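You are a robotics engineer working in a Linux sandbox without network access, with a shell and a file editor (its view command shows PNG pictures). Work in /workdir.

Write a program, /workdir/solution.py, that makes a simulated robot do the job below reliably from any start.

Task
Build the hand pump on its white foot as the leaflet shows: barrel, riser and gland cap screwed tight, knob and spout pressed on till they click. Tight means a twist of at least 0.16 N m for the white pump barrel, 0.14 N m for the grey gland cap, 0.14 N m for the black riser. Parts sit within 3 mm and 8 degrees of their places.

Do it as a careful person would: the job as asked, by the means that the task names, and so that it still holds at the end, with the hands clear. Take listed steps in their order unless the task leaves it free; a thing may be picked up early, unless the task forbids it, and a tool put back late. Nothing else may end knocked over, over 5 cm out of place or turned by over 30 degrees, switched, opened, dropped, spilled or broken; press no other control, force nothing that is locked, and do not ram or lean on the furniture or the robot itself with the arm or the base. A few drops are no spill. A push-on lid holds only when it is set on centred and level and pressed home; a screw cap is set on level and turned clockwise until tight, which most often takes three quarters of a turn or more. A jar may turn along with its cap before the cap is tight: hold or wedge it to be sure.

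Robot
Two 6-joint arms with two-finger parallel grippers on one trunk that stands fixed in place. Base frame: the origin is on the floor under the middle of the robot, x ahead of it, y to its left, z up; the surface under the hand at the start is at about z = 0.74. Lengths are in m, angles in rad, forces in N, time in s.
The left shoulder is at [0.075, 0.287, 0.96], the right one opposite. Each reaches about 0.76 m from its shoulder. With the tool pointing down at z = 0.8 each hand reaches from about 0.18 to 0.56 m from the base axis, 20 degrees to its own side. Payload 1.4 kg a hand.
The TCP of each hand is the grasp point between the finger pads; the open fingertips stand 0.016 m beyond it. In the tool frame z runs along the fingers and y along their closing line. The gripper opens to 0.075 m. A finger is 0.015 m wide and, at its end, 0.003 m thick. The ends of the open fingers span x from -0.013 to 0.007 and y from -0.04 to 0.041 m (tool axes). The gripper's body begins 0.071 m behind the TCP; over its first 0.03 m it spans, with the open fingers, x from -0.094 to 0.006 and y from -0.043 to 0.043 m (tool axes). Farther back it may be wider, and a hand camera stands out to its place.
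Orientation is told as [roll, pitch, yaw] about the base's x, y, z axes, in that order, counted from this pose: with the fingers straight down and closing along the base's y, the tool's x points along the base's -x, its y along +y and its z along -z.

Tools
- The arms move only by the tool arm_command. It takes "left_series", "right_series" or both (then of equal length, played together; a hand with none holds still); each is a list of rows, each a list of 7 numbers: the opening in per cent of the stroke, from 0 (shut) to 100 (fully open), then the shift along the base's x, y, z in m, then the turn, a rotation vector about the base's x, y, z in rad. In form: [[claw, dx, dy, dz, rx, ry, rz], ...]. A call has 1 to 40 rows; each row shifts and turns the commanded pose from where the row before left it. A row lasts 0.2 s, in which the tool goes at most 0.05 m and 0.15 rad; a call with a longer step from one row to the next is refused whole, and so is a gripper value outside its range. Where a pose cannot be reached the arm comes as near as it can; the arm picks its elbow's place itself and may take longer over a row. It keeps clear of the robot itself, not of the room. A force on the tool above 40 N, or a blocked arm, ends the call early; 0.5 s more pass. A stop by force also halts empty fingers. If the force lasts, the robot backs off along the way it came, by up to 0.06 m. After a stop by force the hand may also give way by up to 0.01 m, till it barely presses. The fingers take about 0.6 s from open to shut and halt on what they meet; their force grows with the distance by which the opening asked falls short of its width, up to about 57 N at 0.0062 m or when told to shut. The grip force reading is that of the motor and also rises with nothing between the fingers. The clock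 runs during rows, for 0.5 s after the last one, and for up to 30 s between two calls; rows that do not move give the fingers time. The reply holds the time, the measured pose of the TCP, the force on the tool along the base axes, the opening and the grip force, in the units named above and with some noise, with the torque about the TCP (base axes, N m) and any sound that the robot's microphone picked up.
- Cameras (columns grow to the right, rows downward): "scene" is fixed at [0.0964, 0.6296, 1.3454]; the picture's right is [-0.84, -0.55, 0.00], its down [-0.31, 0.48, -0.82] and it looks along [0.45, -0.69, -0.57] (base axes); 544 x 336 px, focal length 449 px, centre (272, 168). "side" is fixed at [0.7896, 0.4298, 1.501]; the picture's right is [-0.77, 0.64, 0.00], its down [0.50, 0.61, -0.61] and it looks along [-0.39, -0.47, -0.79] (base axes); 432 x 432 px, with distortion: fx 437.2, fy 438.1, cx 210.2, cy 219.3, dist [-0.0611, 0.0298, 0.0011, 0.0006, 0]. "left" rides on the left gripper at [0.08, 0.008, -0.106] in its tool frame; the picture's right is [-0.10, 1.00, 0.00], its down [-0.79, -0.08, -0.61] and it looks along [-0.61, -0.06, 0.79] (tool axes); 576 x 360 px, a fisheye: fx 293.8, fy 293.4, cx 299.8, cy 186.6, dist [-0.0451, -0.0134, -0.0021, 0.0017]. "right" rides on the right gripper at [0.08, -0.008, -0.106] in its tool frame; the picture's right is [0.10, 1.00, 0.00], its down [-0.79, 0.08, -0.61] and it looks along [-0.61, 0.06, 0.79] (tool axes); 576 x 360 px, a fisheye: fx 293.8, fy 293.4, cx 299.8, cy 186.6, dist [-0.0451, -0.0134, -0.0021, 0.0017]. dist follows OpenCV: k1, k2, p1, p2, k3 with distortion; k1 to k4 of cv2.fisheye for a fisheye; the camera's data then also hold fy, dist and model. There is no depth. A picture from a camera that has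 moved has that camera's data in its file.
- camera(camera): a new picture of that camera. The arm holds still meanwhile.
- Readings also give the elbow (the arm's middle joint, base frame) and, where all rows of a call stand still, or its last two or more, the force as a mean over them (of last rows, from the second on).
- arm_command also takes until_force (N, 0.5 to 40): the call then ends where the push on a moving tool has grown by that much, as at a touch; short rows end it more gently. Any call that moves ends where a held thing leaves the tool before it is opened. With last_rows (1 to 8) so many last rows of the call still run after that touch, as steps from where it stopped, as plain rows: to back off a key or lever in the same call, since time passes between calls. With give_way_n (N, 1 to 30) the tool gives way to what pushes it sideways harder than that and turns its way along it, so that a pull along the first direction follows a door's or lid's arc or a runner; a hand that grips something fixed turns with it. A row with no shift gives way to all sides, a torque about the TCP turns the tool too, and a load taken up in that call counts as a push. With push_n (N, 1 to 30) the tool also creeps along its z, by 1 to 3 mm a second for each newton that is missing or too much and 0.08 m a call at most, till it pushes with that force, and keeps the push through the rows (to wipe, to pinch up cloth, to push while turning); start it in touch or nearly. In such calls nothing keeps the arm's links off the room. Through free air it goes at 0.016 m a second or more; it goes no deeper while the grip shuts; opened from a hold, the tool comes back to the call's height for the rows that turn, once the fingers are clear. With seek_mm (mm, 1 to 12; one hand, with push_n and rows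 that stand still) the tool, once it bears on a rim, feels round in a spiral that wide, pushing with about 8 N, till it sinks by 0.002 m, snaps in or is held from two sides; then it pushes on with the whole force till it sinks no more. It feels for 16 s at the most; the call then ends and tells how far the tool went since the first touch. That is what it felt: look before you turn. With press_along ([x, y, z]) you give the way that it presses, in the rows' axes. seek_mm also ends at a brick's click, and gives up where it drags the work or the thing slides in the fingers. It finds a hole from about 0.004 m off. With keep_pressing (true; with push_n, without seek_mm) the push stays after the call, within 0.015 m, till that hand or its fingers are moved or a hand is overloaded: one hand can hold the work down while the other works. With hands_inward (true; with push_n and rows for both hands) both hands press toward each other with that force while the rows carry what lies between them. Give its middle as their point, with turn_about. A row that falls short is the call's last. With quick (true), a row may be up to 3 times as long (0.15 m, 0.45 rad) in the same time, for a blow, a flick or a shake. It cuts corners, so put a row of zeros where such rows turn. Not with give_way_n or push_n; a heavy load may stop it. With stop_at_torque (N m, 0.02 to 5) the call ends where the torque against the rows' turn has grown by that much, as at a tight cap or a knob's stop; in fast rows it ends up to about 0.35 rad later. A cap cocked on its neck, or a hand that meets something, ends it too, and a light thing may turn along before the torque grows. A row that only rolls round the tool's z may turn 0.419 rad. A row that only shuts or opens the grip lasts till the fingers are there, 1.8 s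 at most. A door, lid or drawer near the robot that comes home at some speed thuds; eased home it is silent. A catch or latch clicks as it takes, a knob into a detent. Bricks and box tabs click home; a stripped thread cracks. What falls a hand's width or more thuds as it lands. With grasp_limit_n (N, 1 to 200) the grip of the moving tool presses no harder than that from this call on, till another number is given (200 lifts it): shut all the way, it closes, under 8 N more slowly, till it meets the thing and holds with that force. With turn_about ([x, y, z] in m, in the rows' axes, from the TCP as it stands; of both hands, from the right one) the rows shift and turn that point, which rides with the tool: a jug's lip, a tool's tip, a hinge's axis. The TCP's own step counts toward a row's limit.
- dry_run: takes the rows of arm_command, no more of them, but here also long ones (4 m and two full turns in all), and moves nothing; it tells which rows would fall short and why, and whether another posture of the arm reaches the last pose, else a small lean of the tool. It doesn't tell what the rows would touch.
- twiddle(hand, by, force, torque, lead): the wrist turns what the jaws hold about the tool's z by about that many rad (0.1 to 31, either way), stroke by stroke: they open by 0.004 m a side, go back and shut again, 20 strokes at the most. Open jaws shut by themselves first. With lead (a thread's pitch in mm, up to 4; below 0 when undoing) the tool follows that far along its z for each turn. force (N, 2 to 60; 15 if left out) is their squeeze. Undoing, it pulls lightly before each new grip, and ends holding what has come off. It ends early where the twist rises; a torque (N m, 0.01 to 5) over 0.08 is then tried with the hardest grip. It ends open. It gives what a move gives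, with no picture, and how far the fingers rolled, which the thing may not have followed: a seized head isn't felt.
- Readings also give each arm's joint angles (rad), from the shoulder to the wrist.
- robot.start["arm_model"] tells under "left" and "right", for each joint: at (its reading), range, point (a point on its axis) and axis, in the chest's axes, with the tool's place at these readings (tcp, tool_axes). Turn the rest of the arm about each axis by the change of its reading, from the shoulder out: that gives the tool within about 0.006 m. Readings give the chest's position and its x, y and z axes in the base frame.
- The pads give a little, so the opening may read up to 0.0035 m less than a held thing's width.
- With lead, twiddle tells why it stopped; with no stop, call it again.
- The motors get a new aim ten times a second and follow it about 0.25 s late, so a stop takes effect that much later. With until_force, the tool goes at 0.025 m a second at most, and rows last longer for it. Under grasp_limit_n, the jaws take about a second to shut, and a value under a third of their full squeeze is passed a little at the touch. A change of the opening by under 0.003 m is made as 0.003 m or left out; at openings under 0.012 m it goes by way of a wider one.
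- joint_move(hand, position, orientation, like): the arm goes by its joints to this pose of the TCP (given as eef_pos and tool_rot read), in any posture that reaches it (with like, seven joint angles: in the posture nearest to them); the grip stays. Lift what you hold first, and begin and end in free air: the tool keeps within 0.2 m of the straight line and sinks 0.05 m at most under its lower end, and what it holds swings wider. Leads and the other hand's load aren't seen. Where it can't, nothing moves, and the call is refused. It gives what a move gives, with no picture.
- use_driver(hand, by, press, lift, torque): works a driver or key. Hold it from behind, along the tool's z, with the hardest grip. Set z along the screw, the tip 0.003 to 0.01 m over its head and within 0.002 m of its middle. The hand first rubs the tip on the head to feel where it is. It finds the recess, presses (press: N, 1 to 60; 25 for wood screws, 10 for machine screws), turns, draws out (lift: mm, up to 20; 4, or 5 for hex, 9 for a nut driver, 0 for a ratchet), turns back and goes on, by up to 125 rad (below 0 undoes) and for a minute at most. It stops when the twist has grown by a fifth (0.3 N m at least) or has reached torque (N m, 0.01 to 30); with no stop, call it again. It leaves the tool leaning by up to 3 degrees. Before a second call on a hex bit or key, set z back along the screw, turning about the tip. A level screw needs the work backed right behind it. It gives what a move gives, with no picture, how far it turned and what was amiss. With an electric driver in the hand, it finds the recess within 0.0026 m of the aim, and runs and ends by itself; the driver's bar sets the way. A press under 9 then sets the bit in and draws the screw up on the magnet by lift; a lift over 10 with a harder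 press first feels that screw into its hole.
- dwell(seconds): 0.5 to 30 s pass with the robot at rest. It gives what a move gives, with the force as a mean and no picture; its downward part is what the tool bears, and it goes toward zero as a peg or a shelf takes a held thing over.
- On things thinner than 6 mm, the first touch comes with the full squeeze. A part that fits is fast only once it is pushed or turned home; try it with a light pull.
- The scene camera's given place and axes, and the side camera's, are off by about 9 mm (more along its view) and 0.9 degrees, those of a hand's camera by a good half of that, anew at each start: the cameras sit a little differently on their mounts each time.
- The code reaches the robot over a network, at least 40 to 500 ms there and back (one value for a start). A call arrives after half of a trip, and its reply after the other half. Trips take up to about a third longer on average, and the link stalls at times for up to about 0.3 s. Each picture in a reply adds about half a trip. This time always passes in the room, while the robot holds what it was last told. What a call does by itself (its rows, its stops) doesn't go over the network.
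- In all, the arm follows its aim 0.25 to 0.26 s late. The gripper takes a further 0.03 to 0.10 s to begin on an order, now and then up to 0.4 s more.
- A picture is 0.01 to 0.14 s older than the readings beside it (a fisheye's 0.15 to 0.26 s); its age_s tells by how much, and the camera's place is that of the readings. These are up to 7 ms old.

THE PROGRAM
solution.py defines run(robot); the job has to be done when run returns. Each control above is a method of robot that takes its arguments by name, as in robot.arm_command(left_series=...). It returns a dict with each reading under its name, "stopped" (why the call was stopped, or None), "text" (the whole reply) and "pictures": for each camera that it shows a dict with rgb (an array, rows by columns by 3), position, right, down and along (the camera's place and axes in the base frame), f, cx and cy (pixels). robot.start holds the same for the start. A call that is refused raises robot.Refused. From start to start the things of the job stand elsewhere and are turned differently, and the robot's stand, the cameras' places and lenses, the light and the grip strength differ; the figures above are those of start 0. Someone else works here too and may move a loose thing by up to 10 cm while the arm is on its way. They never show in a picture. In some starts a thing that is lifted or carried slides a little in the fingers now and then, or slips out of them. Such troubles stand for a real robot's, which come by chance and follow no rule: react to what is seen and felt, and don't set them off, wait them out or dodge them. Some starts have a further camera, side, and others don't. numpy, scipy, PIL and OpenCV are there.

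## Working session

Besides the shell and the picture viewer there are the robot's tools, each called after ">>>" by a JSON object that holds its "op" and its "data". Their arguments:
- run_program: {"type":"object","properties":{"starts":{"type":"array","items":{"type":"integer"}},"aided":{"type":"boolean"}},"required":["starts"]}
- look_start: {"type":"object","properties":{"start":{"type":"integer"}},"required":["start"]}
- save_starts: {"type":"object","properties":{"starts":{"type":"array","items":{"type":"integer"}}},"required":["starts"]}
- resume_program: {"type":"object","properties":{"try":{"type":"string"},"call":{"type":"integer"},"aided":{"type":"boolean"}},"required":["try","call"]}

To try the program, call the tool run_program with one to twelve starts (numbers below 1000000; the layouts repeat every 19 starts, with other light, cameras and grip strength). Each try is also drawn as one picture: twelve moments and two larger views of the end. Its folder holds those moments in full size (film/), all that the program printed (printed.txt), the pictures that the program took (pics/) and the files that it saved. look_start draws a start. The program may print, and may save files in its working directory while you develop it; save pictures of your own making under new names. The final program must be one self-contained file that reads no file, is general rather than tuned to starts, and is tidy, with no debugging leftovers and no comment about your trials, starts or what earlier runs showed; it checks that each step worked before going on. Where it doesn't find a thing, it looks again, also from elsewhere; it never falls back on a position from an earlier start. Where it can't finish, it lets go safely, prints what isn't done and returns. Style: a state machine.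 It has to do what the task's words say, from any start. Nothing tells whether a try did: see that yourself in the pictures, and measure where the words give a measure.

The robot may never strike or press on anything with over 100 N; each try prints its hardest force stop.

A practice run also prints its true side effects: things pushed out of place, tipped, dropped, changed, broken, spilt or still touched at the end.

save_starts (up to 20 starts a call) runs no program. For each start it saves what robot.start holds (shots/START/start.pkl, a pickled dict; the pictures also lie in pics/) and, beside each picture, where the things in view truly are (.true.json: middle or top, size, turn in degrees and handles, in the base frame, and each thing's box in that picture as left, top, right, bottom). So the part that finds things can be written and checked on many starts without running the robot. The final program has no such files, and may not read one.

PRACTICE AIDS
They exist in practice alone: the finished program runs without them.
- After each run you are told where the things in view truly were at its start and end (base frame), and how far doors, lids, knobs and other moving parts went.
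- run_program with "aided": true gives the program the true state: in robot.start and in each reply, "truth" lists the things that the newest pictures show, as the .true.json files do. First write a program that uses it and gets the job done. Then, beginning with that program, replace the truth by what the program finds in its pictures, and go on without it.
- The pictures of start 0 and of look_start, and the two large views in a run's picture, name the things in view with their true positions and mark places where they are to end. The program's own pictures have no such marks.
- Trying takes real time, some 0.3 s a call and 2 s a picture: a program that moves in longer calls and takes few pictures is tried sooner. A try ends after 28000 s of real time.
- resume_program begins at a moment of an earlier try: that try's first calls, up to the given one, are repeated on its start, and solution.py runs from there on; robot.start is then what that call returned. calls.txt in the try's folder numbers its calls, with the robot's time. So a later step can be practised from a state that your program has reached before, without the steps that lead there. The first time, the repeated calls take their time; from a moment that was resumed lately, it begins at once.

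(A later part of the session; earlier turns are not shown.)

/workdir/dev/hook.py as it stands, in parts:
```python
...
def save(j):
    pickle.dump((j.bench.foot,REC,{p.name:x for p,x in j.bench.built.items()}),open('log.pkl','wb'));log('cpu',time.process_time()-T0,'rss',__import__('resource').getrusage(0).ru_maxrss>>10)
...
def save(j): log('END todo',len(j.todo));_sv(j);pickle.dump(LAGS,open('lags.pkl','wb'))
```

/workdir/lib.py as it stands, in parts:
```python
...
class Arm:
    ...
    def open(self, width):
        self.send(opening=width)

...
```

```bash
cd /workdir && cat src/70_bench.py src/75_planning.py
```

```text
# ---------------------------------------------------------------------------- the work place

@dataclass
class Hold:
    """A part in a hand, with its pose in the tool's frame."""
    part: Part
    arm: Arm
    pose: np.ndarray
    width: float


class Bench:
    """What is known of the work place, and the ways to look at it and to move through it."""
    SURE, LIKELY = 0.5, 0.36  # merits of a sighting
    SWEEP = [(x, y, 0) for x in (-0.11, 0.12) for y in (0, 0.16, -0.16, 0.32, -0.32)]

    def __init__(self, robot):
        self.arms = {hand: Arm(robot, hand) for hand in HANDS}
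        self.palettes = {hand: Palette() for hand in HANDS}
        self.random = np.random.default_rng(1)
        self.foot = self.ground = self.hold = None
        self.loose, self.built, self.traces = {}, {}, {}
        self.surveyed, self.charted, self.coming = [], [], []

    def bodies(self, without=None):
        """The foot and the parts on it and on the table."""
        poses = {**{part: sighting.pose for part, sighting in self.loose.items()}, **self.built}
        parts = [Body(part.shape, pose) for part, pose in poses.items() if part is not without]
        return [Body(FOOT, self.foot), *parts, *self.coming]

    def seat(self, part, turn=0.0):
        return self.foot @ frame(rot_z(np.pi + turn), part.seat)

    def foresee(self, parts):
        """The same work place, but as if these parts also stood on their seats."""
        later = copy(self)
        later.coming = [Body(part.shape, self.seat(part)) for part in parts if part not in self.built]
        return later

    def lose(self, part):
        """A part isn't where it was."""
        pose = self.built.pop(part) if part in self.built else self.loose.pop(part).pose
        self.traces[part] = apply(pose, part.shape.middle)

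    # ---- room to move

    def distance(self, points, bodies):
        """How far points are from the bodies and all else but the table, up to 40 mm."""
        if self.ground.field is None:
            nearest = np.minimum(points[..., 2] - TABLE_Z - 0.09, 0.4 * (0.17 - apply(inverse(self.foot), points)[..., 0]))
        else:
            nearest = self.ground.distance(points) - 2 * MM
        nearest = np.minimum(nearest, 40 * MM + LINK_GIRTH)
        for body in bodies:
            near = norm(points - apply(body.pose, body.shape.middle)) < body.shape.bound + 50 * MM
            nearest[near] = np.minimum(nearest[near], body.distance(points[near]))
        return nearest

    def room(self, arm, tools, q, widths, bodies):
        """For poses of an arm: how far it stays from everything but the table, and from the table."""
        points, links = gripper_points(tools, widths), arm.links(q)
        room = np.min([(self.distance(points, bodies) - SKIN_GIRTH).min(axis=-1), trunk_room(arm.hand, q),
                       self.distance(links, bodies).min(axis=-1) - 0.6 * LINK_GIRTH], axis=0)
        return room, (points[..., 2] - TABLE_Z - SKIN_GIRTH / 2).min(axis=-1)

    def apart(self, arm, tools, q):
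        """For poses of an arm: how far it stays from the other one."""
        other = self.arms[OTHER[arm.hand]]
        palm = np.array([(0, 0, -0.02), (-0.05, 0, -0.07), (0, 0, -0.08), (0.08, 0, -0.115)])
        mine = np.concatenate([apply(tools, palm), arm.links(q)], axis=-2)
        others = np.vstack([apply(other.tool, palm), other.links(other.q)])
        return norm(mine[..., None, :] - others).min(axis=(-1, -2)) - 0.125

    def path_room(self, arm, q):
        """How far the arm and what it holds stay from all things, along joint angles q."""
        tools, bodies = arm.model.tool(q), self.bodies()
        rooms = [*self.room(arm, tools, q, max(arm.width, arm.opening), bodies), self.apart(arm, tools, q) + 20 * MM]
        if self.hold and self.hold.arm is arm:
            load = apply(tools @ self.hold.pose, self.hold.part.skin[::7])
            rooms += [self.distance(load, bodies).min(axis=-1), load[..., 2].min(axis=-1) - TABLE_Z]
        return np.min(rooms, axis=0)

    def travel(self, arm, goal):
        """Takes an arm to these joint angles, swinging it up as high as the way needs."""
        lift, options = np.array([0, -1, 0, 0.7, 0, 0]), []
        for first, last in ((0, 0), (0.1, 0.1), (0.2, 0.1), (0.1, 0.2), (0.22, 0.22), (0.35, 0.15), (0.15, 0.35),
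                            (0.35, 0.35), (0.5, 0.5), (0.7, 0.7)):
            corners = [arm.q, *np.clip([arm.q + first * lift, goal + last * lift], JOINT_LOW + 0.05, JOINT_HIGH - 0.05),
                       goal] if first else [arm.q, goal]
            path = np.vstack([np.linspace(a, b, int(abs(b - a).max() / 0.025) + 2) for a, b in zip(corners, corners[1:])])
            room = np.minimum(self.path_room(arm, path), 30 * MM)
            needed = np.min([room[end] - 4 * MM + 0.12 * abs(path - path[end]).max(axis=1) for end in (0, -1)], axis=0)
            options.append(((np.minimum(needed, 28 * MM) - room).max(), len(options), corners, path))
            if options[-1][0] <= 0:
                break
        lack, _, corners, path = min(options)
        if lack > 16 * MM:
            raise Trouble("no free way for the arm")
        rows = [q for a, b in zip(corners, corners[1:]) for q in np.linspace(a, b, int(abs(b - a).max() / 0.13) + 2)[1:]]
        if not arm.run(rows):
            raise Trouble("the arm was stopped on its way")

    def park(self, arm):
        goal = arm.parking()
        if abs(goal - arm.q).max() > 0.15:
            if self.ground:
                self.travel(arm, goal)
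            else:
                arm.run([goal])

    def turn_to(self, hand):
        """Gives the table over to one arm."""
        self.park(self.arms[OTHER[hand]])
        return self.arms[hand]

    # ---- looking

    def look(self, arm):
        """Takes a picture, and learns from it what there is to learn about the arm and the table."""
        view = arm.view()
        view.blockers = self.arms[OTHER[arm.hand]].bodies()[-len(GRIPPER_BODY):]
        if self.hold:
            view.blockers.append(Body(self.hold.part.shape, self.hold.arm.tool @ self.hold.pose))
        if self.foot is None:
            pose = search_foot(view)
            if pose is None:
                return view
            self.foot = frame(rot_z(np.arctan2(pose[1, 0], pose[0, 0])), (*pose[:2, 3], TABLE_Z))
            self.ground = Ground(self.foot)
        view.sighted = sight_foot(arm, view, self.foot, self.bodies()[1:])
        if view.sighted and not self.built:
            self.palettes[arm.hand].learn(view, self.foot, self.bodies()[1:])
        if self.ground.field is not None:
            self.take_in(arm, view)
        return view

    def take_in(self, arm, view):
        self.palettes[arm.hand].sort(view)
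        if np.trace(view.doubt[:3, :3]) < (5 * MM) ** 2:
            self.ground.carve(view)

    def viewpoints(self, arm, target, distances, count=2500):
        """Safe poses of an arm, as joint angles and eyes, from which its camera sees the target."""
        draw = lambda low, high: self.random.uniform(low, high, count)
        heading = np.arctan2(*(target - arm_base(arm.hand))[1::-1]) + draw(-1, 1)
        turns = tilted_tool(np.zeros(3), heading, draw(-10, 60) * DEG)[:, :3, :3] @ rot_z(draw(-1.2, 1.2))
        lean = draw(14, 32) * DEG
        sights = unit(np.stack([-np.sin(lean), draw(-0.2, 0.2), np.cos(lean)], axis=1)) * draw(*distances)[:, None]
        tools = frame(turns, target - (turns @ (arm.model.mount[:3, 3] + sights)[..., None])[..., 0])
        q, margin = arm.model.joints(tools)
        tools, q = tools[margin > 0.08][:400], q[margin > 0.08][:400]
        safe = self.path_room(arm, q) > 30 * MM if len(q) else []
        return q[safe], (tools @ arm.model.mount)[safe, :3, 3]

    def look_at(self, target, distances=(0.17, 0.28), steepness=0.85, unlike=(), hands=HANDS):
        """A list with a picture of a place from as near as may be, from about this steeply above
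        it and from another side than the given views; it is empty where no camera gets there."""
        options = []
        for hand in hands:
            arm = self.arms[hand]
            for q, eye in zip(*self.viewpoints(arm, target, distances)):
                way = unit(eye - target)
                novelty = min([angle_between(way, view.eye - target) for view in unlike] + [0.8])
                options.append((2 * abs(way[2] - steepness) + 5 * norm(eye - target) - 1.5 * novelty
                                + 0.15 * abs(q - arm.q).max(), hand, q, eye))
        around = target + circle(5) * 12 * MM + UP * 10 * MM
        bodies = [body for body in self.bodies() if body.distance(target) > 5 * MM]
        options = [(cost + 2 * np.max([body.hides(around, eye, MM) for body in bodies] + [[0] * 5], axis=0).mean(), hand, q)
                   for cost, hand, q, eye in sorted(options, key=lambda option: option[0])[:25]]
        for _, hand, q in sorted(options, key=lambda option: option[0])[:4]:
            with suppress(Trouble):
                arm = self.turn_to(hand)
                self.travel(arm, q)
                return [self.look(arm)]
        return []

    def survey(self):
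        """Finds the foot, calibrates both arms on it, and maps the table with the parts on it."""
        for arm in self.arms.values():
            self.park(arm)
        taken = []
        for hand in sorted(HANDS) * 2:
            if not self.arms[hand].model.sights:
                taken += self.survey_with(self.arms[hand])
        if not all(arm.model.sights for arm in self.arms.values()):
            raise Trouble("the white foot wasn't found")
        for arm, view, q, trailing in taken:
            if not view.sighted:
                view.pose, view.doubt = arm.model.expect(q, trailing)
            self.take_in(arm, view)
            self.surveyed.append(view)
        for part in (STRAINER, INLET_VALVE, OUTLET_VALVE, KNOB, BARREL, PLUNGER, CAP, RISER, SPOUT):
            for sighting in search_part(part, self.surveyed, self.ground, self.bodies())[:1]:
                self.loose[part] = sighting
                if sighting.merit < self.SURE:
                    self.lose(part)
        self.charted = self.bodies()
        self.ground.update(self.surveyed, self.charted)
        for view in self.surveyed:
            view.slope_x = view.slope_y = view.strokes = None

    def survey_with(self, arm):
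        side, taken = SIDE[arm.hand], []

        def look():
            taken.append((arm, self.look(arm), arm.q, arm.trailing))

        self.turn_to(arm.hand)
        for x, y, heading, tilt in ((0.42, 0.28, 0, 15), (0.42, 0.08, -15, 20), (0.44, 0.14, -45, 25)):
            arm.run([arm.model.joints(tilted_tool((x, y * side, 0.935), heading * side * DEG, tilt * DEG))[0]])
            if not taken:
                arm.find_mount()
            look()
        if not arm.model.sights:
            arm.run([arm.parking()])
            return []
        q, _ = self.viewpoints(arm, apply(self.foot, FOOT.middle), (0.2, 0.34))
        slopes = arm.model.camera(q, 0 * q)[1] if len(q) else None
        for _ in range(min(6, len(q))):
            doubts = slopes @ arm.model.doubt @ slopes.transpose(0, 2, 1) + 3 * ArmModel.SCATTER
            best = np.linalg.slogdet(doubts)[1].argmax()
            slopes[best] = 0
            self.travel(arm, q[best])
            look()
        for x, y in ((0.14, 0.04), (0.12, 0.25), (-0.08, 0.25), (-0.13, 0.06)):
            target = apply(self.foot, np.array([x, y * side, 0]))
            q, eyes = self.viewpoints(arm, target, (0.24, 0.34))
            if len(q):
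                self.travel(arm, q[unit(eyes - target)[:, 2].argmax()])
                look()
        return taken

    def hunt(self, part):
        """Looks for a loose part: first where it was last, then all over the table, and at each
        likely place from close by. Returns whether it was found."""
        spots, bodies, views, found = apply(self.foot, np.array(self.SWEEP)), self.bodies(), [], []
        if part in self.traces:
            trace = np.array([*self.traces[part][:2], TABLE_Z])
            spots = [trace, trace, *sorted(spots, key=lambda spot: norm(spot - trace))]
        for spot in spots:
            views += self.look_at(spot, (0.22, 0.32), unlike=views[-1:])
            for guess in search_part(part, views, self.ground, bodies, spot)[:2]:
                middle = apply(guess.pose, part.shape.middle)
                if guess.merit > 0.22 and all(norm(middle - place) > 30 * MM for _, place in found):
                    close = self.look_at(middle, steepness=0.95)
                    close += self.look_at(middle, steepness=0.7, unlike=close)
                    found.append(((search_part(part, close, self.ground, bodies, middle) + [Sighting(None, None)])[0], middle))
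            if any(sighting.merit > self.SURE for sighting, _ in found):
                break
        best = max([sighting for sighting, _ in found] + [Sighting(None, None)], key=lambda sighting: sighting.merit)
        if best.merit > self.LIKELY:
            self.loose[part] = best
            self.charted.append(Body(part.shape, best.pose))
            self.ground.update(self.surveyed, self.charted)
        return part in self.loose

    def review(self, view, without=None):
        """Follows loose parts that are no longer where they were."""
        for part, sighting in list(self.loose.items()):
            bodies, points = self.bodies(without=part), apply(sighting.pose, part.skin[::9])
            if part is without or norm(points.mean(axis=0) - view.eye) > 0.33 or view.shows(points, bodies).mean() < 0.7:
                continue
            merit = measure(part, [view], sighting.pose, resting(1.5 * MM, 2 * DEG), bodies).merit
            if merit < 0.3:
                found = search_part(part, [view], self.ground, bodies, points.mean(axis=0))
                if found and found[0].merit > max(0.45, merit + 0.25):
                    self.loose[part] = found[0]
                elif colour_share(part, view, sighting.pose, bodies) < 0.25:
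                    self.lose(part)

    def sight_hold(self, view):
        """Measures how the part sits in the fingers. Returns the support for that."""
        hold, mount = self.hold, self.hold.arm.model.mount
        local = copy(view)
        local.pose, local.blockers = mount, []
        bodies = [Body(body.shape, mount @ inverse(view.pose) @ body.pose) for body in self.bodies()]
        axis, closing = hold.pose[:3, 2], np.array([0.0, 1.0, 0.0])
        axes = np.stack([np.cross(closing, axis), closing, axis], axis=1)
        pivot = hold.pose[:3, 3] + axis * ((UP * 6 * MM - hold.pose[:3, 3]) @ axis)
        prior = spread([1.2 * MM, 0.5 * MM, 1.2 * MM], [0.8 * DEG, 2 * DEG, 3 * DEG], axes)
        fit = fit_pose(hold.part.shape, [local], hold.pose, prior, (5, 3, 2, 2), bodies, pivot=pivot)
        shifts = np.mgrid[-6:7:1.5, 0:1, -15:16:1.5].reshape(3, -1).T * MM @ axes.T
        others = np.vstack([shifted(turned_about(hold.pose, pivot, rot_y(turn)), shifts) for turn in np.arange(-24, 25, 3) * DEG])
< truncated lines 284-361 >
... * MM)) + 2)
            bulky = radius > 16 * MM and high - low > 20 * MM
            for height, tilt, (x, z) in product(heights, np.arange(-180, 180, 10) * DEG, self.PAD_POINTS):
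                tool = tilted_tool(UP * height, 0, tilt) @ frame(place=(-x, 0, -z))
                across, _, along = apply(inverse(tool), band).T
                contact = (high - low) * np.mean((abs(across) < 6 * MM) & (abs(along - 2 * MM) < 13 * MM))
                if contact > 4.5 * MM and not (bulky and z > 11 * MM):
                    cost = (1.5 * ramp(contact, 13 * MM, 4.5 * MM) ** 2 + (0.6 + 4 * bulky) * ramp(z, 6 * MM, 13 * MM)
                            + 5 * abs(height - part.shape.middle[2]))
                    kinds += [(frame(rot_z(spin)) @ tool, 2 * radius, cost) for spin in (SPINS[:1] if part.round else SPINS)]
        if not part.round:
            kinds += [(tilted_tool(place, heading, tilt), 2 * part.shape.tube, -1.0) for place, heading, tilt
                      in product(part.shape.path[[5, 9]], (0, np.pi), np.arange(-50, 71, 10) * DEG)]
        tools, widths, costs = (np.array(x) for x in zip(*kinds))
        openings = np.minimum(widths + 2 * FINGER_GAP, Arm.STROKE)
        fits = np.concatenate([self.gap(tools[i:i + 1000], widths[i:i + 1000], slack=2.5 * MM) > -1.2 * MM
                               for i in range(0, len(tools), 1000)])
        rows = np.append(0, np.flatnonzero(fits))
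        self.spins = frame(rot_z(SPINS if part.round else SPINS[:1]))
        self.tools, self.widths, self.openings = self.spins @ tools[rows, None], widths[rows], openings[rows]
        self.costs = np.append(np.inf, costs[fits])
        self.above = {}

    def adopt(self, hold):
        self.tools[0], self.widths[0] = self.spins @ inverse(hold.pose), hold.width + MM
        self.openings[0] = min(self.widths[0] + 2 * FINGER_GAP, Arm.STROKE)
        self.above = {}

    def shun(self, kind):
        """Makes a kind of grasp that went wrong dearer, and those like it."""
        steps = difference(self.tools[:, 0], self.tools[kind, 0])
        self.costs += 0.6 * ((norm(steps[:, :3]) < 8 * MM) & (norm(steps[:, 3:]) < 12 * DEG))

    def gap(self, tools, widths, slack=0.0):
        """How far the gripper stays from the part itself."""
        girth = np.where(SKIN_OPENS.any(axis=1), SKIN_GIRTH / 2 - slack * (SKIN_GIRTH > 0), SKIN_GIRTH)
        return (self.part.shape.distance(gripper_points(tools, widths)) - girth).min(axis=-1)

    def above_table(self, pose):
        """Which grasps stay above the table with the part at this pose."""
        key = tuple(np.round(pose[2], 4))
        if key not in self.above:
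            ups = np.einsum("i,ksij->ksj", pose[2], self.tools)
            heights = (ups[..., :3] @ (SKIN + SKIN_OPENS * self.openings[:, None, None]).transpose(0, 2, 1)
                       - SKIN_GIRTH / 2).min(axis=-1)
            self.above[key] = heights + ups[..., 3] > TABLE_Z + np.where(np.isinf(self.costs), -4 * MM, -1.5 * MM)[:, None]
        return self.above[key]


@dataclass
class Reach:
    """How a hand gets round a part: the tool's pose, the way out, the opening, the part's width."""
    arm: Arm
    tool: np.ndarray
    way: np.ndarray
    opening: float
    width: float

    def outside(self, share=1.0):
        return shifted(self.tool, share * STANDOFF * self.way)


class Stand:
    """A pose at which a part is taken or left, with the cost of each kind of grasp there.
    The costs go by the arms' reach alone until the stand is checked for room. A part that is
    left at a lean settles into another stand, its rest."""

    def __init__(self, bench, grasps, pose, cost=0.0, seat=False, rest=None):
        self.bench, self.grasps, self.pose, self.cost, self.seat = bench, grasps, pose, cost, seat
        self.rest, self.checked = rest or self, False
        self.costs = np.array([self.spin_costs(hand)[0].min(axis=1) for hand in HANDS])

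    def check(self):
        self.checked = True
        self.costs = np.array([self.spin_costs(hand)[0].min(axis=1) for hand in HANDS])

    def spin_costs(self, hand, kinds=None):
        """The cost of each grasp, and the better way out of it."""
        grasps, part, arm = self.grasps, self.grasps.part, self.bench.arms[hand]
        costs, ways = np.full(grasps.tools.shape[:2], np.inf), np.zeros(grasps.tools.shape[:2], int)
        allowed = grasps.above_table(self.pose).copy()
        if kinds is not None:
            allowed[~np.isin(np.arange(len(allowed)), kinds)] = False
        if not allowed.any():
            return costs, ways
        tools = self.pose @ grasps.tools[allowed]
        q, margin = arm.model.joints(tools)
        if self.seat:
            margin = np.minimum(margin, arm.model.joints(shifted(tools, UP * (part.entry + 20 * MM)))[1])
        aside = abs(q[:, 4] - np.pi / 2)
        costs[allowed] = 5 * strain(margin, 0.06, 0.28) + 0.12 * (aside ** 2 + q[:, 5] ** 2) + ramp(aside, 0.9, 1.4) ** 2
        if self.checked and np.isfinite(costs).any():
            kept = np.isfinite(costs)
            extra, ways[kept] = self.room_costs(arm, np.nonzero(kept)[0], self.pose @ grasps.tools[kept])
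            costs[kept] += extra
        return costs, ways

    def room_costs(self, arm, kinds, tools):
        bench, grasps, part = self.bench, self.grasps, self.grasps.part
        bodies, openings = bench.bodies(without=part), grasps.openings[kinds]
        q = arm.model.joints(tools)[0]
        room, above = bench.room(arm, tools, q, openings, bodies)
        if self.seat:
            room = np.minimum(room, bench.room(arm, tools, q, grasps.widths[kinds], bodies)[0])
        lenient = np.where(kinds == 0, 2 * MM, 0)
        costs = 3 * strain(room + lenient, 0.5 * MM, 7 * MM) + ramp(above, 5 * MM, 0.5 * MM) ** 2 + 4 * ramp(above, 0.8 * MM, -1.5 * MM)
        options = np.full((2, len(tools)), np.inf)
        for option, way in zip(options, ways_out(tools)):
            live = np.isfinite(costs)
            option[live] = 0
            for share, least in ((1, 9 * MM), (0.6, 3 * MM), (0.25, 0.5 * MM)):
                if live.any():
                    backed = shifted(tools[live], way[live] * share * STANDOFF)
                    q, margin = arm.model.joints(backed)
                    room = np.minimum(bench.room(arm, backed, q, openings[live], bodies)[0],
                                      grasps.gap(inverse(self.pose) @ backed, openings[live]) + least - MM)
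                    option[live] = np.maximum(option[live], strain(room + lenient[live], least, least + 5 * MM)
                                              + strain(margin, 0.05, 0.12))
                    live = np.isfinite(option)
        return costs + options.min(axis=0), (options + [[0], [0.05]]).argmin(axis=0)

    def grasp(self, hand, kind):
        """The reach for the best spin of this kind of grasp; None if there is none."""
        self.checked = True
        costs, ways = self.spin_costs(hand, [kind])
        spin = costs[kind].argmin()
        return self.reach(hand, kind, spin, ways[kind, spin]) if np.isfinite(costs[kind, spin]) else None

    def reach(self, hand, kind, spin, way, turns=(0,)):
        """The fingers open as wide as is of use, and as the room allows through these turns."""
        bench, grasps, arm = self.bench, self.grasps, self.bench.arms[hand]
        tool = self.pose @ grasps.tools[kind, spin]
        way = ways_out(tool)[way]
        tools = np.array([shifted(tool, share * STANDOFF * way) for share in (0.25, 0.5, 1)]
                         + [turned_about(tool, self.pose[:3, 3], rot_z(turn)) for turn in turns])
        openings = np.minimum(grasps.openings[kind] + np.arange(0, 13, 3) * MM, Arm.STROKE)
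        q, bodies = arm.model.joints(tools)[0], bench.bodies(without=grasps.part)
        rooms = np.array([np.min(bench.room(arm, tools, q, opening, bodies), axis=1) for opening in openings])
        roomy = (rooms >= np.minimum(rooms[0] - 0.3 * MM, (openings[:, None] - grasps.widths[kind]) / 2)).all(axis=1)
        return Reach(arm, tool, way, openings[roomy].max(), grasps.widths[kind])


@dataclass
class Leg:
    """One carry: the hand, its kind of grasp, and where it leaves the part."""
    hand: str
    kind: int
    goal: Stand


def seat_stands(bench, grasps):
    """Loose parts may be let go a little above their seat; the spout may go in turned aside."""
    part = grasps.part
    raised = UP * {"loose": min(0.45 * part.entry, 7 * MM), "screw": part.perch - MM, "click": 0}[part.joint]
    stands = []
    for turn in (0,) if part.round else np.arange(-120, 121, 15) * DEG:
        pose = shifted(bench.seat(part, turn), raised)
        if part.round or bench.distance(apply(pose, part.shape.path), bench.bodies(without=part)).min() > 14 * MM:
            stands.append(Stand(bench, grasps, pose, 0.5 * abs(turn) + 0.5 * (turn != 0), seat=True))
    return stands


def relay_stands(bench, grasps):
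    """Poses on free patches of the table where a part may wait for a new grasp."""
    part, ground, bodies = grasps.part, bench.ground, bench.bodies(without=grasps.part)
    inside = ndimage.distance_transform_edt(ground.inside)[::4, ::4] * ground.CELL
    cells = ground.cells[::4, ::4]
    room = np.minimum(inside + 10 * MM, 0.075)
    for body in bodies:
        room = np.minimum(room, norm(cells[..., None, :2] - apply(body.pose, np.vstack(body.shape.lumps))[:, :2]).min(axis=-1))
    room[bodies[0].distance(cells) < 0] = 0
    reach = np.sort([norm(cells - arm_base(hand) * [1, 1, 0] - UP * TABLE_Z) for hand in HANDS], axis=0)
    worth = np.where((room > part.shape.radius + 12 * MM) & (reach[0] < 0.6), room - 0.15 * reach[0] - 0.05 * reach[1], -1)
    stands = []
    for _ in range(12):
        spot = np.unravel_index(worth.argmax(), worth.shape)
        if worth[spot] == -1:
            break
        worth[norm(cells - cells[spot]) < 65 * MM] = -1
        for rest in part.rests:
            skin = apply(rest, part.skin)
            footing = np.ptp(skin[skin[:, 2] < skin[:, 2].min() + 0.8 * MM, :2], axis=0).max()
            on_end = part.round and abs(rest[2, 2]) > 0.99
            for yaw in (0,) if on_end else SPINS[::2]:
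                pose = frame(rot_z(yaw), cells[spot] * [1, 1, 0]) @ rest
                points = apply(pose, part.skin[::5])
                room_left = bench.distance(points, bodies).min()
                if room_left > 10 * MM and ground.inside[ground.index(points)].all():
                    cost = 3 * ramp(footing, 12 * MM, 4 * MM) + 0.5 * (not on_end) + ramp(room_left, 30 * MM, 10 * MM)
                    stands.append(Stand(bench, grasps, pose, cost))
    return stands


def leaning_stands(relays):
    """Leaving a round part on its side at a slight lean spares the hand some of its turn."""
    stands = []
    for relay in relays:
        part, pose = relay.grasps.part, relay.pose
        if part.round and abs(pose[2, 2]) < 0.3:
            pose = turned_about(pose, apply(pose, part.shape.middle), pose[:3, :3] @ rot_y(10 * DEG) @ pose[:3, :3].T)
            pose = shifted(pose, (TABLE_Z - apply(pose, part.skin)[:, 2].min()) * UP)
            stands.append(Stand(relay.bench, relay.grasps, pose, relay.cost + 2, rest=relay))
    return stands


def cheapest_route(taken, relays, seats, kind_costs, direct):
    """The legs by way of up to three relays to a seat, and their cost, given the cost for each hand
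    to take the part by each kind of grasp, and whether it may go to the seat directly."""
    stands = relays + seats
    costs, extras = np.array([stand.costs for stand in stands]), np.array([stand.cost for stand in stands])
    origins, rounds, best = None, [], (np.inf, 0, 0)
    for count in range(4 if relays else 1):
        totals = (costs + taken).reshape(len(stands), -1)
        values = totals.min(axis=1) + extras
        rounds.append((totals.argmin(axis=1), origins))
        last = len(relays) + values[len(relays):].argmin()
        if count or direct:
            best = min(best, (values[last], count, last))
        if relays:
            onward = np.array([relay.rest.costs for relay in relays]) + values[:len(relays), None, None]
            taken, origins = onward.min(axis=0) + kind_costs + 2.5, onward.argmin(axis=0).ravel()
    value, count, index = best
    legs = []
    for choices, origins in rounds[count::-1] if np.isfinite(value) else []:
        side, kind = divmod(choices[index], len(kind_costs))
        legs.insert(0, Leg(HANDS[side], kind, stands[index]))
        index = None if origins is None else origins[choices[index]]
    return legs, value


def plan_route(bench, grasps, taken):
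    """The legs that take a part to its seat; it waits on the table only where that pays, or
    where other parts are to come first."""
    seats, relays = seat_stands(bench, grasps), []
    widenings = [(3.5, lambda: relay_stands(bench, grasps)), (20, lambda: leaning_stands(relays))]
    while seats:
        legs, value = cheapest_route(taken, relays, seats, grasps.costs, not bench.coming)
        unchecked = {stand for leg in legs for stand in (leg.goal, leg.goal.rest) if not stand.checked}
        for stand in unchecked:
            stand.check()
        if not unchecked:
            if not widenings or value < widenings[0][0]:
                return legs, value
            relays += widenings.pop(0)[1]()
    return [], np.inf


def shut_in(stand, later):
    """Whether a part would later be much harder to take from its stand than it is now."""
    then = Stand(later, stand.grasps, stand.pose)
    then.check()
    return (then.costs + stand.grasps.costs).min() > (stand.costs + stand.grasps.costs).min() + 1.5


def plan_stroke(bench, grasps, pose, angle):
    """The best reach to turn a seated part through as much of an angle as may be, and the turns
    that it allows."""
    turns = np.linspace(0, angle, int(abs(angle) / SPINS[1] - 1e-6) + 2)
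    stands = [Stand(bench, grasps, pose @ frame(rot_z(turn))) for turn in (turns[:1] if grasps.part.round else turns)]
    leans, options = angle_between(grasps.tools[:, 0, :3, 2], -UP), []
    for stand in stands:
        stand.checked = True
    for hand in HANDS:
        worst, ways = first, _ = stands[0].spin_costs(hand)
        for count in range(1, len(turns)):
            worst = np.maximum(worst, np.roll(first, count, axis=1) if grasps.part.round
                               else stands[count].spin_costs(hand, np.flatnonzero(np.isfinite(worst)))[0])
            totals = worst + (grasps.costs + 0.5 * leans)[:, None] + 8 / count
            kind, spin = np.unravel_index(totals.argmin(), totals.shape)
            options.append((totals[kind, spin], count, hand, kind, spin, ways[kind, spin]))
    cost, count, *choice = min(options)
    if np.isinf(cost):
        raise Trouble("no hand can turn it")
    return stands[0].reach(*choice, turns[:count + 1]), turns[:count + 1]
```

```bash
cd /workdir && awk '/CK 8/{f=1} f' runs/035_start2/log.txt | grep -v '  in ' | cut -c1-130 | awk 'NR<32 || (NR>150 && !/settle|push/)' | head -90
```

```text
[735] CK 8
[735] APPROACH spout  |r t70 z43 ->seat
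[741]   settle [-2.3 -0.6  1.9] 
[742]   straight [-3.1  0.2  3.5]
[744]   straight [-3.5 -0.3  3.3]
[745]   straight [-3.1  0.   3. ]
[746]   grip 38 10.9 34.3
[747]   straight [-3.6 -1.7  1.6]
[748]   hold 0.516 [-0.7 -0.5  0.8 -5.3  0.7 -1.1] foot False
[748] SET_IN spout  |r t71 z43 ->seat
[750]   hold 0.613 [-1.2  0.2  0.9  1.4 -3.   0.9] foot False
[750] SET_IN spout  |r t68 z42 ->seat
[752]   hold 0.625 [-0.4  0.2  0.8 -0.8  0.2 -0.5] foot True
[752]   lowest 2
[752]   opening [-0.46 -0.64]
[755]   settle [-0.5  0.2  1.7] [-0.3 -0.9 89.1] [ 0.2 -0.3]
[757]   push 4 [ 0.4  0.9 82.4] [-0.2 -0.4] [-0.2  0.   3.9]
[759]   settle [-0.4 -0.   2.7] [-0.2 -1.  90.1] [ 0.2 -0.3]
[761]   push 4 [ 0.1 -1.5 82.9] [ 0.  -0.3] [0.7 1.  1.2]
[762]   settle [-0.1 -0.5  6.2] [ 0.5  0.9 93.6] [ 0.1 -0.4]
[764]   push 4 [-2.  -2.6 83.3] [0.6 0.4] [ 0.6  1.6 -0.1]
[765]   settle [-0.6 -0.5  5.3] [-0.1 -3.5 92.7] [ 0.2 -0.4]
[767]   push 4 [-1.4 -6.1 83.2] [0.3 0.1] [1.  0.6 0. ]
[768]   settle [-0.1 -0.5  4.6] [ 0.7  2.8 92. ] [ 0.1 -0.4]
[770]   push 4 [-0.9  0.2 83. ] [0.3 0.1] [0.9 0.8 0.5]
[772]   settle [ 0.3 -0.7  1.4] [ 0.6 -5.  88.8] [-0.  -0.2]
[774]   push 4 [ 0.2 -6.5 83.2] [ 0.  -0.2] [0.7 1.4 0.4]
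[776]   settle [-0.3 -0.1  0.5] [-1.4  0.1 87.9] [ 0.1 -0.1]
[778]   push 4 [-1.2  0.5 82.9] [-0.1 -0.2] [0.9 1.4 0.7]
[781]   settle [ 0.4 -0.6  0.1] [ 2.2 -1.9 87.5] [-0.  -0.3]
[783]   push 4 [ 1.  -0.3 83.2] [-0.2 -0.1] [1.5 0.6 1.6]
[1047] TROUBLE it doesn't go in
[1047] RECOVER spout 
[1050]   hold 0.584 [-0.1  0.   0.2 -1.   0.1 -0.5] foot True
[1050] SET_IN spout  |r t68 z39 ->seat
[1052]   hold 0.608 [-0.2  0.   0.3  0.1 -0.3 -0.1] foot True
[1052]   lowest 2
[1052]   opening [-0.5  -0.44]
[1117] TROUBLE it doesn't go in
[1117] RECOVER spout 
[1120]   hold 0.628 [-0.2  0.   0.1  0.1 -0.4  0. ] foot True
[1120] SET_IN spout  |r t67 z39 ->seat
[1122]   hold 0.607 [-0.1 -0.   0.2  0.1 -0.2  0.1] foot True
[1122]   lowest 2
[1122]   opening [-0.59 -0.64]
[1190]   SOUND heard: thud, thud
[1190] VERIFY spout 
[1191]   built 0.28 98 [ 0.   0.  66.3] [-0.  0.] yaw 18
[1193]   built 0.17 252 [ 0.   0.  70.3] [-0.  0.] yaw 166
[1195]   built 0.19 318 [ 0.   0.  66.3] [-0.  0.] yaw -86
[1197]   built 0.20 454 [ 0.   0.  66.3] [-0.  0.] yaw 94
[1197] NOTE it isn't home
[1276]   hunt spout 0.39 [ 424.96 -495.3   748.08]
[1276] TROUBLE no grasp takes it to its place
[1276] RECOVER spout 
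[1343]   hunt spout 0.36 [ 444.26 -469.81  748.08]
[1343] APPROACH spout  |r t90 z40 ->93(0.34,-0.42) |r t70 z51 ->seat
[1352] TROUBLE it moved away
[1352] END todo 1
[1352] cpu 237 rss 726
```

```bash
cd /workdir && cat dev/show.py | head -40; sed -n 284,330p src/70_bench.py; sed -n 1,35p src/75_planning.py; python dev/show.py 035_start2 752,1122 130 2
```

```text
# show.py run call[,call..] [R] [scale]: pictures with the model's outlines
from util import *
foot,REC,built=pickle.load(open(glob.glob('/workdir/runs/%s_*/log.pkl'%sys.argv[1] if '_' not in sys.argv[1] else '/workdir/runs/%s/log.pkl'%sys.argv[1])[0],'rb'))
by={p.name:p for p in PARTS};ims=[];s=float(sys.argv[4]) if len(sys.argv)>4 else 1.3
for n in map(int,sys.argv[2].split(',')):
    d=min(REC,key=lambda d:abs(d['n']-n));v=unpack(d);B=[Body(FOOT,foot)]+[Body(by[k].shape,x) for k,x in d.get('things',built).items() if not d['hold'] or k!=d['hold'][0]]
    at=None
    if d['hold']:
        p=by[d['hold'][0]];B.insert(0,Body(p.shape,v.pose@inverse(d['mount'])@d['hold'][1]));at=apply(B[0].pose,p.shape.middle*.5)
    print(d['n'],d['hand'],d['q'].round(2),d['ok'])
    R=int(sys.argv[3]) if len(sys.argv)>3 else 0
    L=[apply(b.pose,v.outline(b,[c for c in B if c is not b])[0]) for b in B]
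    ims.append(draw(v,[],s,at if R else None,R,pts=L))
sheet(ims,2 if len(ims)>1 else 1)
        slid = others[outline_scores(hold.part.shape, [local], hold.pose, others, bodies).argmax()]
        rival = fit_pose(hold.part.shape, [local], slid, prior, (5, 3, 2, 2), bodies, pivot=pivot)
        fit = rival if rival.support > fit.support + 0.08 and rival.count > 0.6 * fit.count else fit
        if fit.support > 0.35:
            hold.pose = fit.pose
        return fit.support

    def lowest_hold(self, seat, opening):
        """The height above its seat to which the hand can take the part and still open."""
        hold = self.hold
        heights = hold.part.perch + np.arange(0.5, 7.6) * MM
        tools = shifted(seat, heights[:, None] * UP) @ inverse(hold.pose)
        q = hold.arm.model.joints(tools)[0]
        room = np.min([self.room(hold.arm, tools, q, width, self.bodies())[0] for width in (hold.width, opening)], axis=0)
        return heights[np.argmax(room >= min(MM, room.max()))]

    def sight_opening(self, view, host):
        """How far to the side of its place the top of a built part shows in this view."""
        if host is None:
            return np.zeros(3)
        pose, top = self.built[host], UP * host.skin[:, 2].max()
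        play = spread(0.3 * MM, (2 if host is PLUNGER else 0.2) * DEG)
        prior = np.linalg.inv(np.linalg.inv(play) + view.doubt_at(pose[:3, 3]))
        fit = fit_pose(host.shape, [view], pose, prior, (6, 4, 3, 2, 2), self.bodies(without=host), pivot=pose[:3, 3])
        seen = fit.pose if fit.support > 0.4 else pose
        return (apply(seen, top) - apply(self.foot, host.seat)) * [1, 1, 0]

    def sight_built(self, part, views):
        """Measures a part on its seat, or caught above it, be it level or leaning."""
        pose, bodies = frame(self.built[part][:3, :3], apply(self.foot, part.seat)), self.bodies(without=part)
        if not part.round:
            fine = frame(rot_z(np.arange(-14, 15, 2) * DEG))
            sectors = pose @ frame(rot_z(np.arange(12) * 30 * DEG))
            scores = np.array([outline_scores(part.shape, views, sector, sector @ fine, bodies) for sector in sectors])
            scores[0] *= 1.1
            sector, step = np.unravel_index(scores.argmax(), scores.shape)
            pose = sectors[sector] @ fine[step]
        prior = spread([0.7 * MM, 0.7 * MM, 2 * MM], [1.5 * DEG, 1.5 * DEG, 8 * DEG])
        found = [measure(part, views, shifted(pose, UP * height), prior, bodies, (5, 3, 2, 2))
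                 for height in np.arange(-4 * MM, part.entry + 2 * MM, 4 * MM)]

        def worth(sighting):
            return sighting.merit * min(1, sighting.count / max(found[1].count, 1)) ** 0.5

        level = max(found, key=worth)
        leaning = max(search_leaning(part, views, pose, bodies), key=worth) if level.merit < self.SURE else level
        return leaning if worth(leaning) > worth(level) + 0.1 else level
# ---------------------------------------------------------------------------- planning grasps

SPINS = np.arange(24) * 15 * DEG
FINGER_GAP = 5.5 * MM
STANDOFF = 60 * MM


def strain(value, bad, good):
    """A cost that grows from 0 to 1 as a value sinks from good to bad, and is endless beyond."""
    return np.where(value > bad, ramp(value, good, bad) ** 2, np.inf)


def ways_out(tools):
    """The two directions in which a hand may leave a grasp: backward, or mainly upward."""
    return np.stack([-tools[..., :3, 2], unit(UP - 0.3 * tools[..., :3, 2])])


class Grasps:
    """The ways to hold a part across its axis, as poses of the tool in the part's frame.

    A row holds one kind of grasp at each spin about that axis, if the part is round; spins of
    one kind are the same to the part, so it may be taken at one and left at another. The first
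    row is kept for the grasp that a hand has at present. The spout may also be held flat by its
    bend, which leaves no doubt about where it points."""
    PAD_POINTS = np.array([(0, 0), (0, 6), (0, 10), (0, 12.5), (3, 12), (-3, 12)]) * MM

    def __init__(self, part):
        self.part, kinds = part, []
        for low, high, radius in part.bands:
            band = line(UP * low, UP * high, 40)
            heights = np.linspace(low + 3 * MM, high - 2 * MM, int((high - low) / (13 * MM)) + 2)
            bulky = radius > 16 * MM and high - low > 20 * MM
            for height, tilt, (x, z) in product(heights, np.arange(-180, 180, 10) * DEG, self.PAD_POINTS):
                tool = tilted_tool(UP * height, 0, tilt) @ frame(place=(-x, 0, -z))
                across, _, along = apply(inverse(tool), band).T
752 right [ 0.1   0.03  2.66 -0.69  1.06 -0.26] True
1122 right [ 0.1   0.07  2.65 -0.7   1.05 -0.26] True
```

View /workdir/v/a.png

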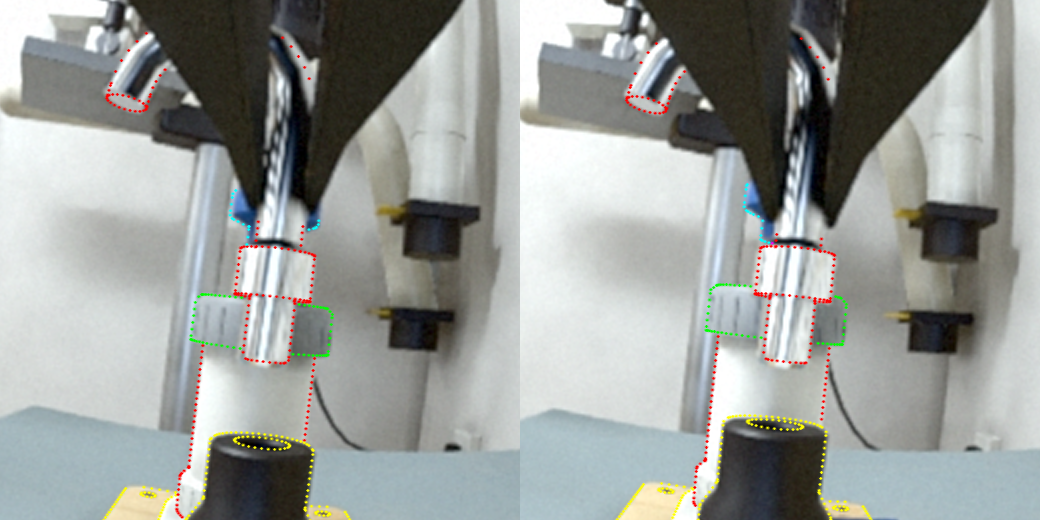

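```bash
cd /workdir && ls runs/035_start2/ runs/035_start2/film | head -60; grep -n -m3 -E "^ *(75[0-9]|76[0-9])" runs/035_start2/calls.txt | cut -c1-200; cat src/25_models.py | sed -n 1,108p
```

```text
runs/035_start2/:
0.ck
1.ck
2.ck
3a.ck
3b.ck
3c.ck
3d.ck
3e.ck
3f.ck
4.ck
5.ck
6.ck
7.ck
8.ck
calls.txt
film
film.png
lags.pkl
log.pkl
log.txt
pics
printed.txt
solution.py

runs/035_start2/film:
00_0s.png
01_54s.png
02_179s.png
03_285s.png
04_553s.png
05_852s.png
06_1173s.png
07_1449s.png
08_1989s.png
09_2450s.png
10_3188s.png
11_3391s.png
750:750 1828.1 s camera
751:751 1834.0 s arm_command
752:752 1834.2 s camera
class Foot:
    """The foot on its board. The origin is under the board's middle, x runs toward the hose and
    y toward the big boss."""
    middle, bound = np.array([0, 0, 20 * MM]), 118 * MM

    def __init__(self, board=(54.9, 100, 18, 6), plate=(30.7, 48, -48, 29.1), screws=(42.9, 88.1, 20, -8.1, 3.6),
                 big=(39.9, 13, 17, 43.4), small=(-45.2, 3.9, 10.7, 43.6)):
        self.board, self.plate, self.screws = (np.array(x) * MM for x in (board, plate, screws))
        self.bosses = [Body(Lathe([(bore, plate[3]), (outer, plate[3]), (outer, top), (bore, top)], (2, 3)),
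                            frame(place=(0, y * MM, 0))) for y, bore, outer, top in (big, small)]
        slab = box((-board[0], board[0]), (-board[1], board[1]), (0, board[2]))
        oval = np.vstack([circle(16) * plate[0] + [0, y, z] for y in plate[1:3] for z in (board[2], plate[3])])
        self.lumps = [*slab.lumps, oval * MM] + [apply(boss.pose, boss.shape.lumps[0]) for boss in self.bosses]

    def distance(self, points):
        x, y, z = np.moveaxis(points, -1, 0)
        half_x, half_y, board_top, _ = self.board
        radius, front, back, plate_top = self.plate
        board = np.maximum(np.maximum(abs(x) - half_x, abs(y) - half_y), z - board_top)
        plate = np.maximum(np.hypot(x, y - np.clip(y, back, front)) - radius, z - plate_top)
        return np.min([board, plate] + [boss.distance(points) for boss in self.bosses], axis=0)

    def edges(self, eye, spacing):
        half_x, half_y, board_top, corner = self.board
        radius, front, back, plate_top = self.plate
        wide = 1.8 * spacing
        pieces = []
        for s in (1, -1):
            for z in (0, board_top):
                pieces += [line_edge((s * half_x, corner - half_y, z), (s * half_x, half_y - corner, z), wide),
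                           line_edge((corner - half_x, s * half_y, z), (half_x - corner, s * half_y, z), wide)]
            for z in (board_top, plate_top):
                pieces += [line_edge((s * radius, back, z), (s * radius, front, z), wide),
                           ring_edge((0, front if s > 0 else back, z), radius, wide,
                                     np.pi * (s < 0), np.pi * (1 + (s < 0)))]
            x, y, plate_x, plate_y, head = self.screws
            for centre in ((s * x, y, board_top), (s * x, -y, board_top), (s * plate_x, plate_y, plate_top)):
                pieces.append(ring_edge(centre, head, spacing))
        for boss in self.bosses:
            points, tangents = boss.shape.edges(eye - boss.pose[:3, 3], spacing)
            upper = points[:, 2] > plate_top + MM
            pieces.append((apply(boss.pose, points[upper]), tangents[upper]))
        return join_edges(pieces)


# One finger in mm, in the tool's frame, with y counted from the finger's inner face.
TIP_BACK, TIP_FRONT, TIP_OUTER = (-6.6, -0.3, 16.4), (6.3, -0.2, 16.2), (7.2, 1.8, 15.5)
KNEE, HEEL, ROOT = (7.8, 6.4, -12.4), (-64.6, 2.6, -49.7), (8.1, 20.5, -47.0)
FINGER = (Convex([TIP_BACK, TIP_FRONT, TIP_OUTER, KNEE, (-6.6, 1.8, 15.5), (7.5, 0.8, -12.4),
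                  (-32, 0.8, -12.4), (-32, 5, -12.4)]),
          Convex([KNEE, HEEL, ROOT, (7.5, 0.8, -12.4), (-32, 0.8, -12.4), (-32, 5, -12.4), (8, 3, -47),
                  (-64.6, 18, -49.7)]),
          Convex([(x, y, z) for x, z in ((-58, -40), (-96, -51), (-96, -66), (8, -66), (8, -47)) for y in (3, 23)]))
PALM = box((-96, 8), (-44, 44), (-90, -62))
MOTOR = box((-78, -10), (-34, 34), (-200, -90))
CAMERA_CASE = Convex([(x, y, z) for x, z in ((91, -97), (69, -114), (107, -119), (86, -135)) for y in (-22, 22)])
CAMERA_BAR = box((-10, 75), (-16, 16), (-128, -116))
GRIPPER_BODY = (PALM, MOTOR, CAMERA_CASE, CAMERA_BAR)


def finger_poses(width):
    return [frame(np.diag([1, s, 1]), (0, s * width / 2, 0)) for s in (1, -1)]


def gripper_skin():
    """Points on the shut gripper, the way each moves as it opens, and how much each stands for."""
    pieces = []
    for side in (1, -1):
        for piece, spacing, girth in zip(FINGER, (6.5 * MM, 17 * MM, 27 * MM), (0, 3 * MM, 6 * MM)):
            pieces += [(*point * [1, side, 1], side / 2, girth) for point in piece.surface(spacing)]
    for piece in GRIPPER_BODY:
        pieces += [(*point, 0, 8 * MM) for point in piece.surface(30 * MM)]
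    pieces = np.array(pieces)
    return pieces[:, :3], pieces[:, 3:4] * [0, 1, 0], pieces[:, 4]


def gripper_points(tools, widths):
    return apply(tools, SKIN + SKIN_OPENS * np.asarray(widths)[..., None, None])


def gripper_bodies(tool, width):
    return ([Body(piece, tool @ pose) for pose in finger_poses(width) for piece in FINGER]
            + [Body(piece, tool) for piece in GRIPPER_BODY])


class FingerOutline:
    """The edges of both open fingers that their own camera sees."""
    middle, bound = np.zeros(3), 0.0

    def __init__(self, width):
        pieces = []
        for a, b, first, last in ((TIP_BACK, HEEL, 0.04, 0.6), (TIP_OUTER, KNEE, 0.08, 0.9), (KNEE, ROOT, 0.08, 0.9),
                                  (TIP_FRONT, TIP_BACK, 0.25, 0.85), (TIP_FRONT, TIP_OUTER, 0, 1)):
            a, b = np.array(a) * MM, np.array(b) * MM
            points, tangents = line_edge(a + first * (b - a), a + last * (b - a), 2.2 * MM)
            pieces += [(apply(pose, points), tangents @ pose[:3, :3]) for pose in finger_poses(width)]
        self.points, self.tangents = join_edges(pieces)

    def distance(self, points):
        return np.ones(points.shape[:-1])

    def edges(self, eye, spacing):
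        return self.points, self.tangents


FOOT = Foot()
SKIN, SKIN_OPENS, SKIN_GIRTH = gripper_skin()
LINK_GIRTH = 42 * MM
```

```bash
cd /workdir && python -c "
from PIL import Image
ims=[Image.open('runs/035_start2/film/'+f) for f in ('08_1989s.png','09_2450s.png')]
print(ims[0].size)
w,h=ims[0].size
o=Image.new('RGB',(w*2,h));[o.paste(i,(k*w,0)) for k,i in enumerate(ims)];o.thumbnail((1100,500));o.save('v/a.png')"
```

```text
(640, 400)
```

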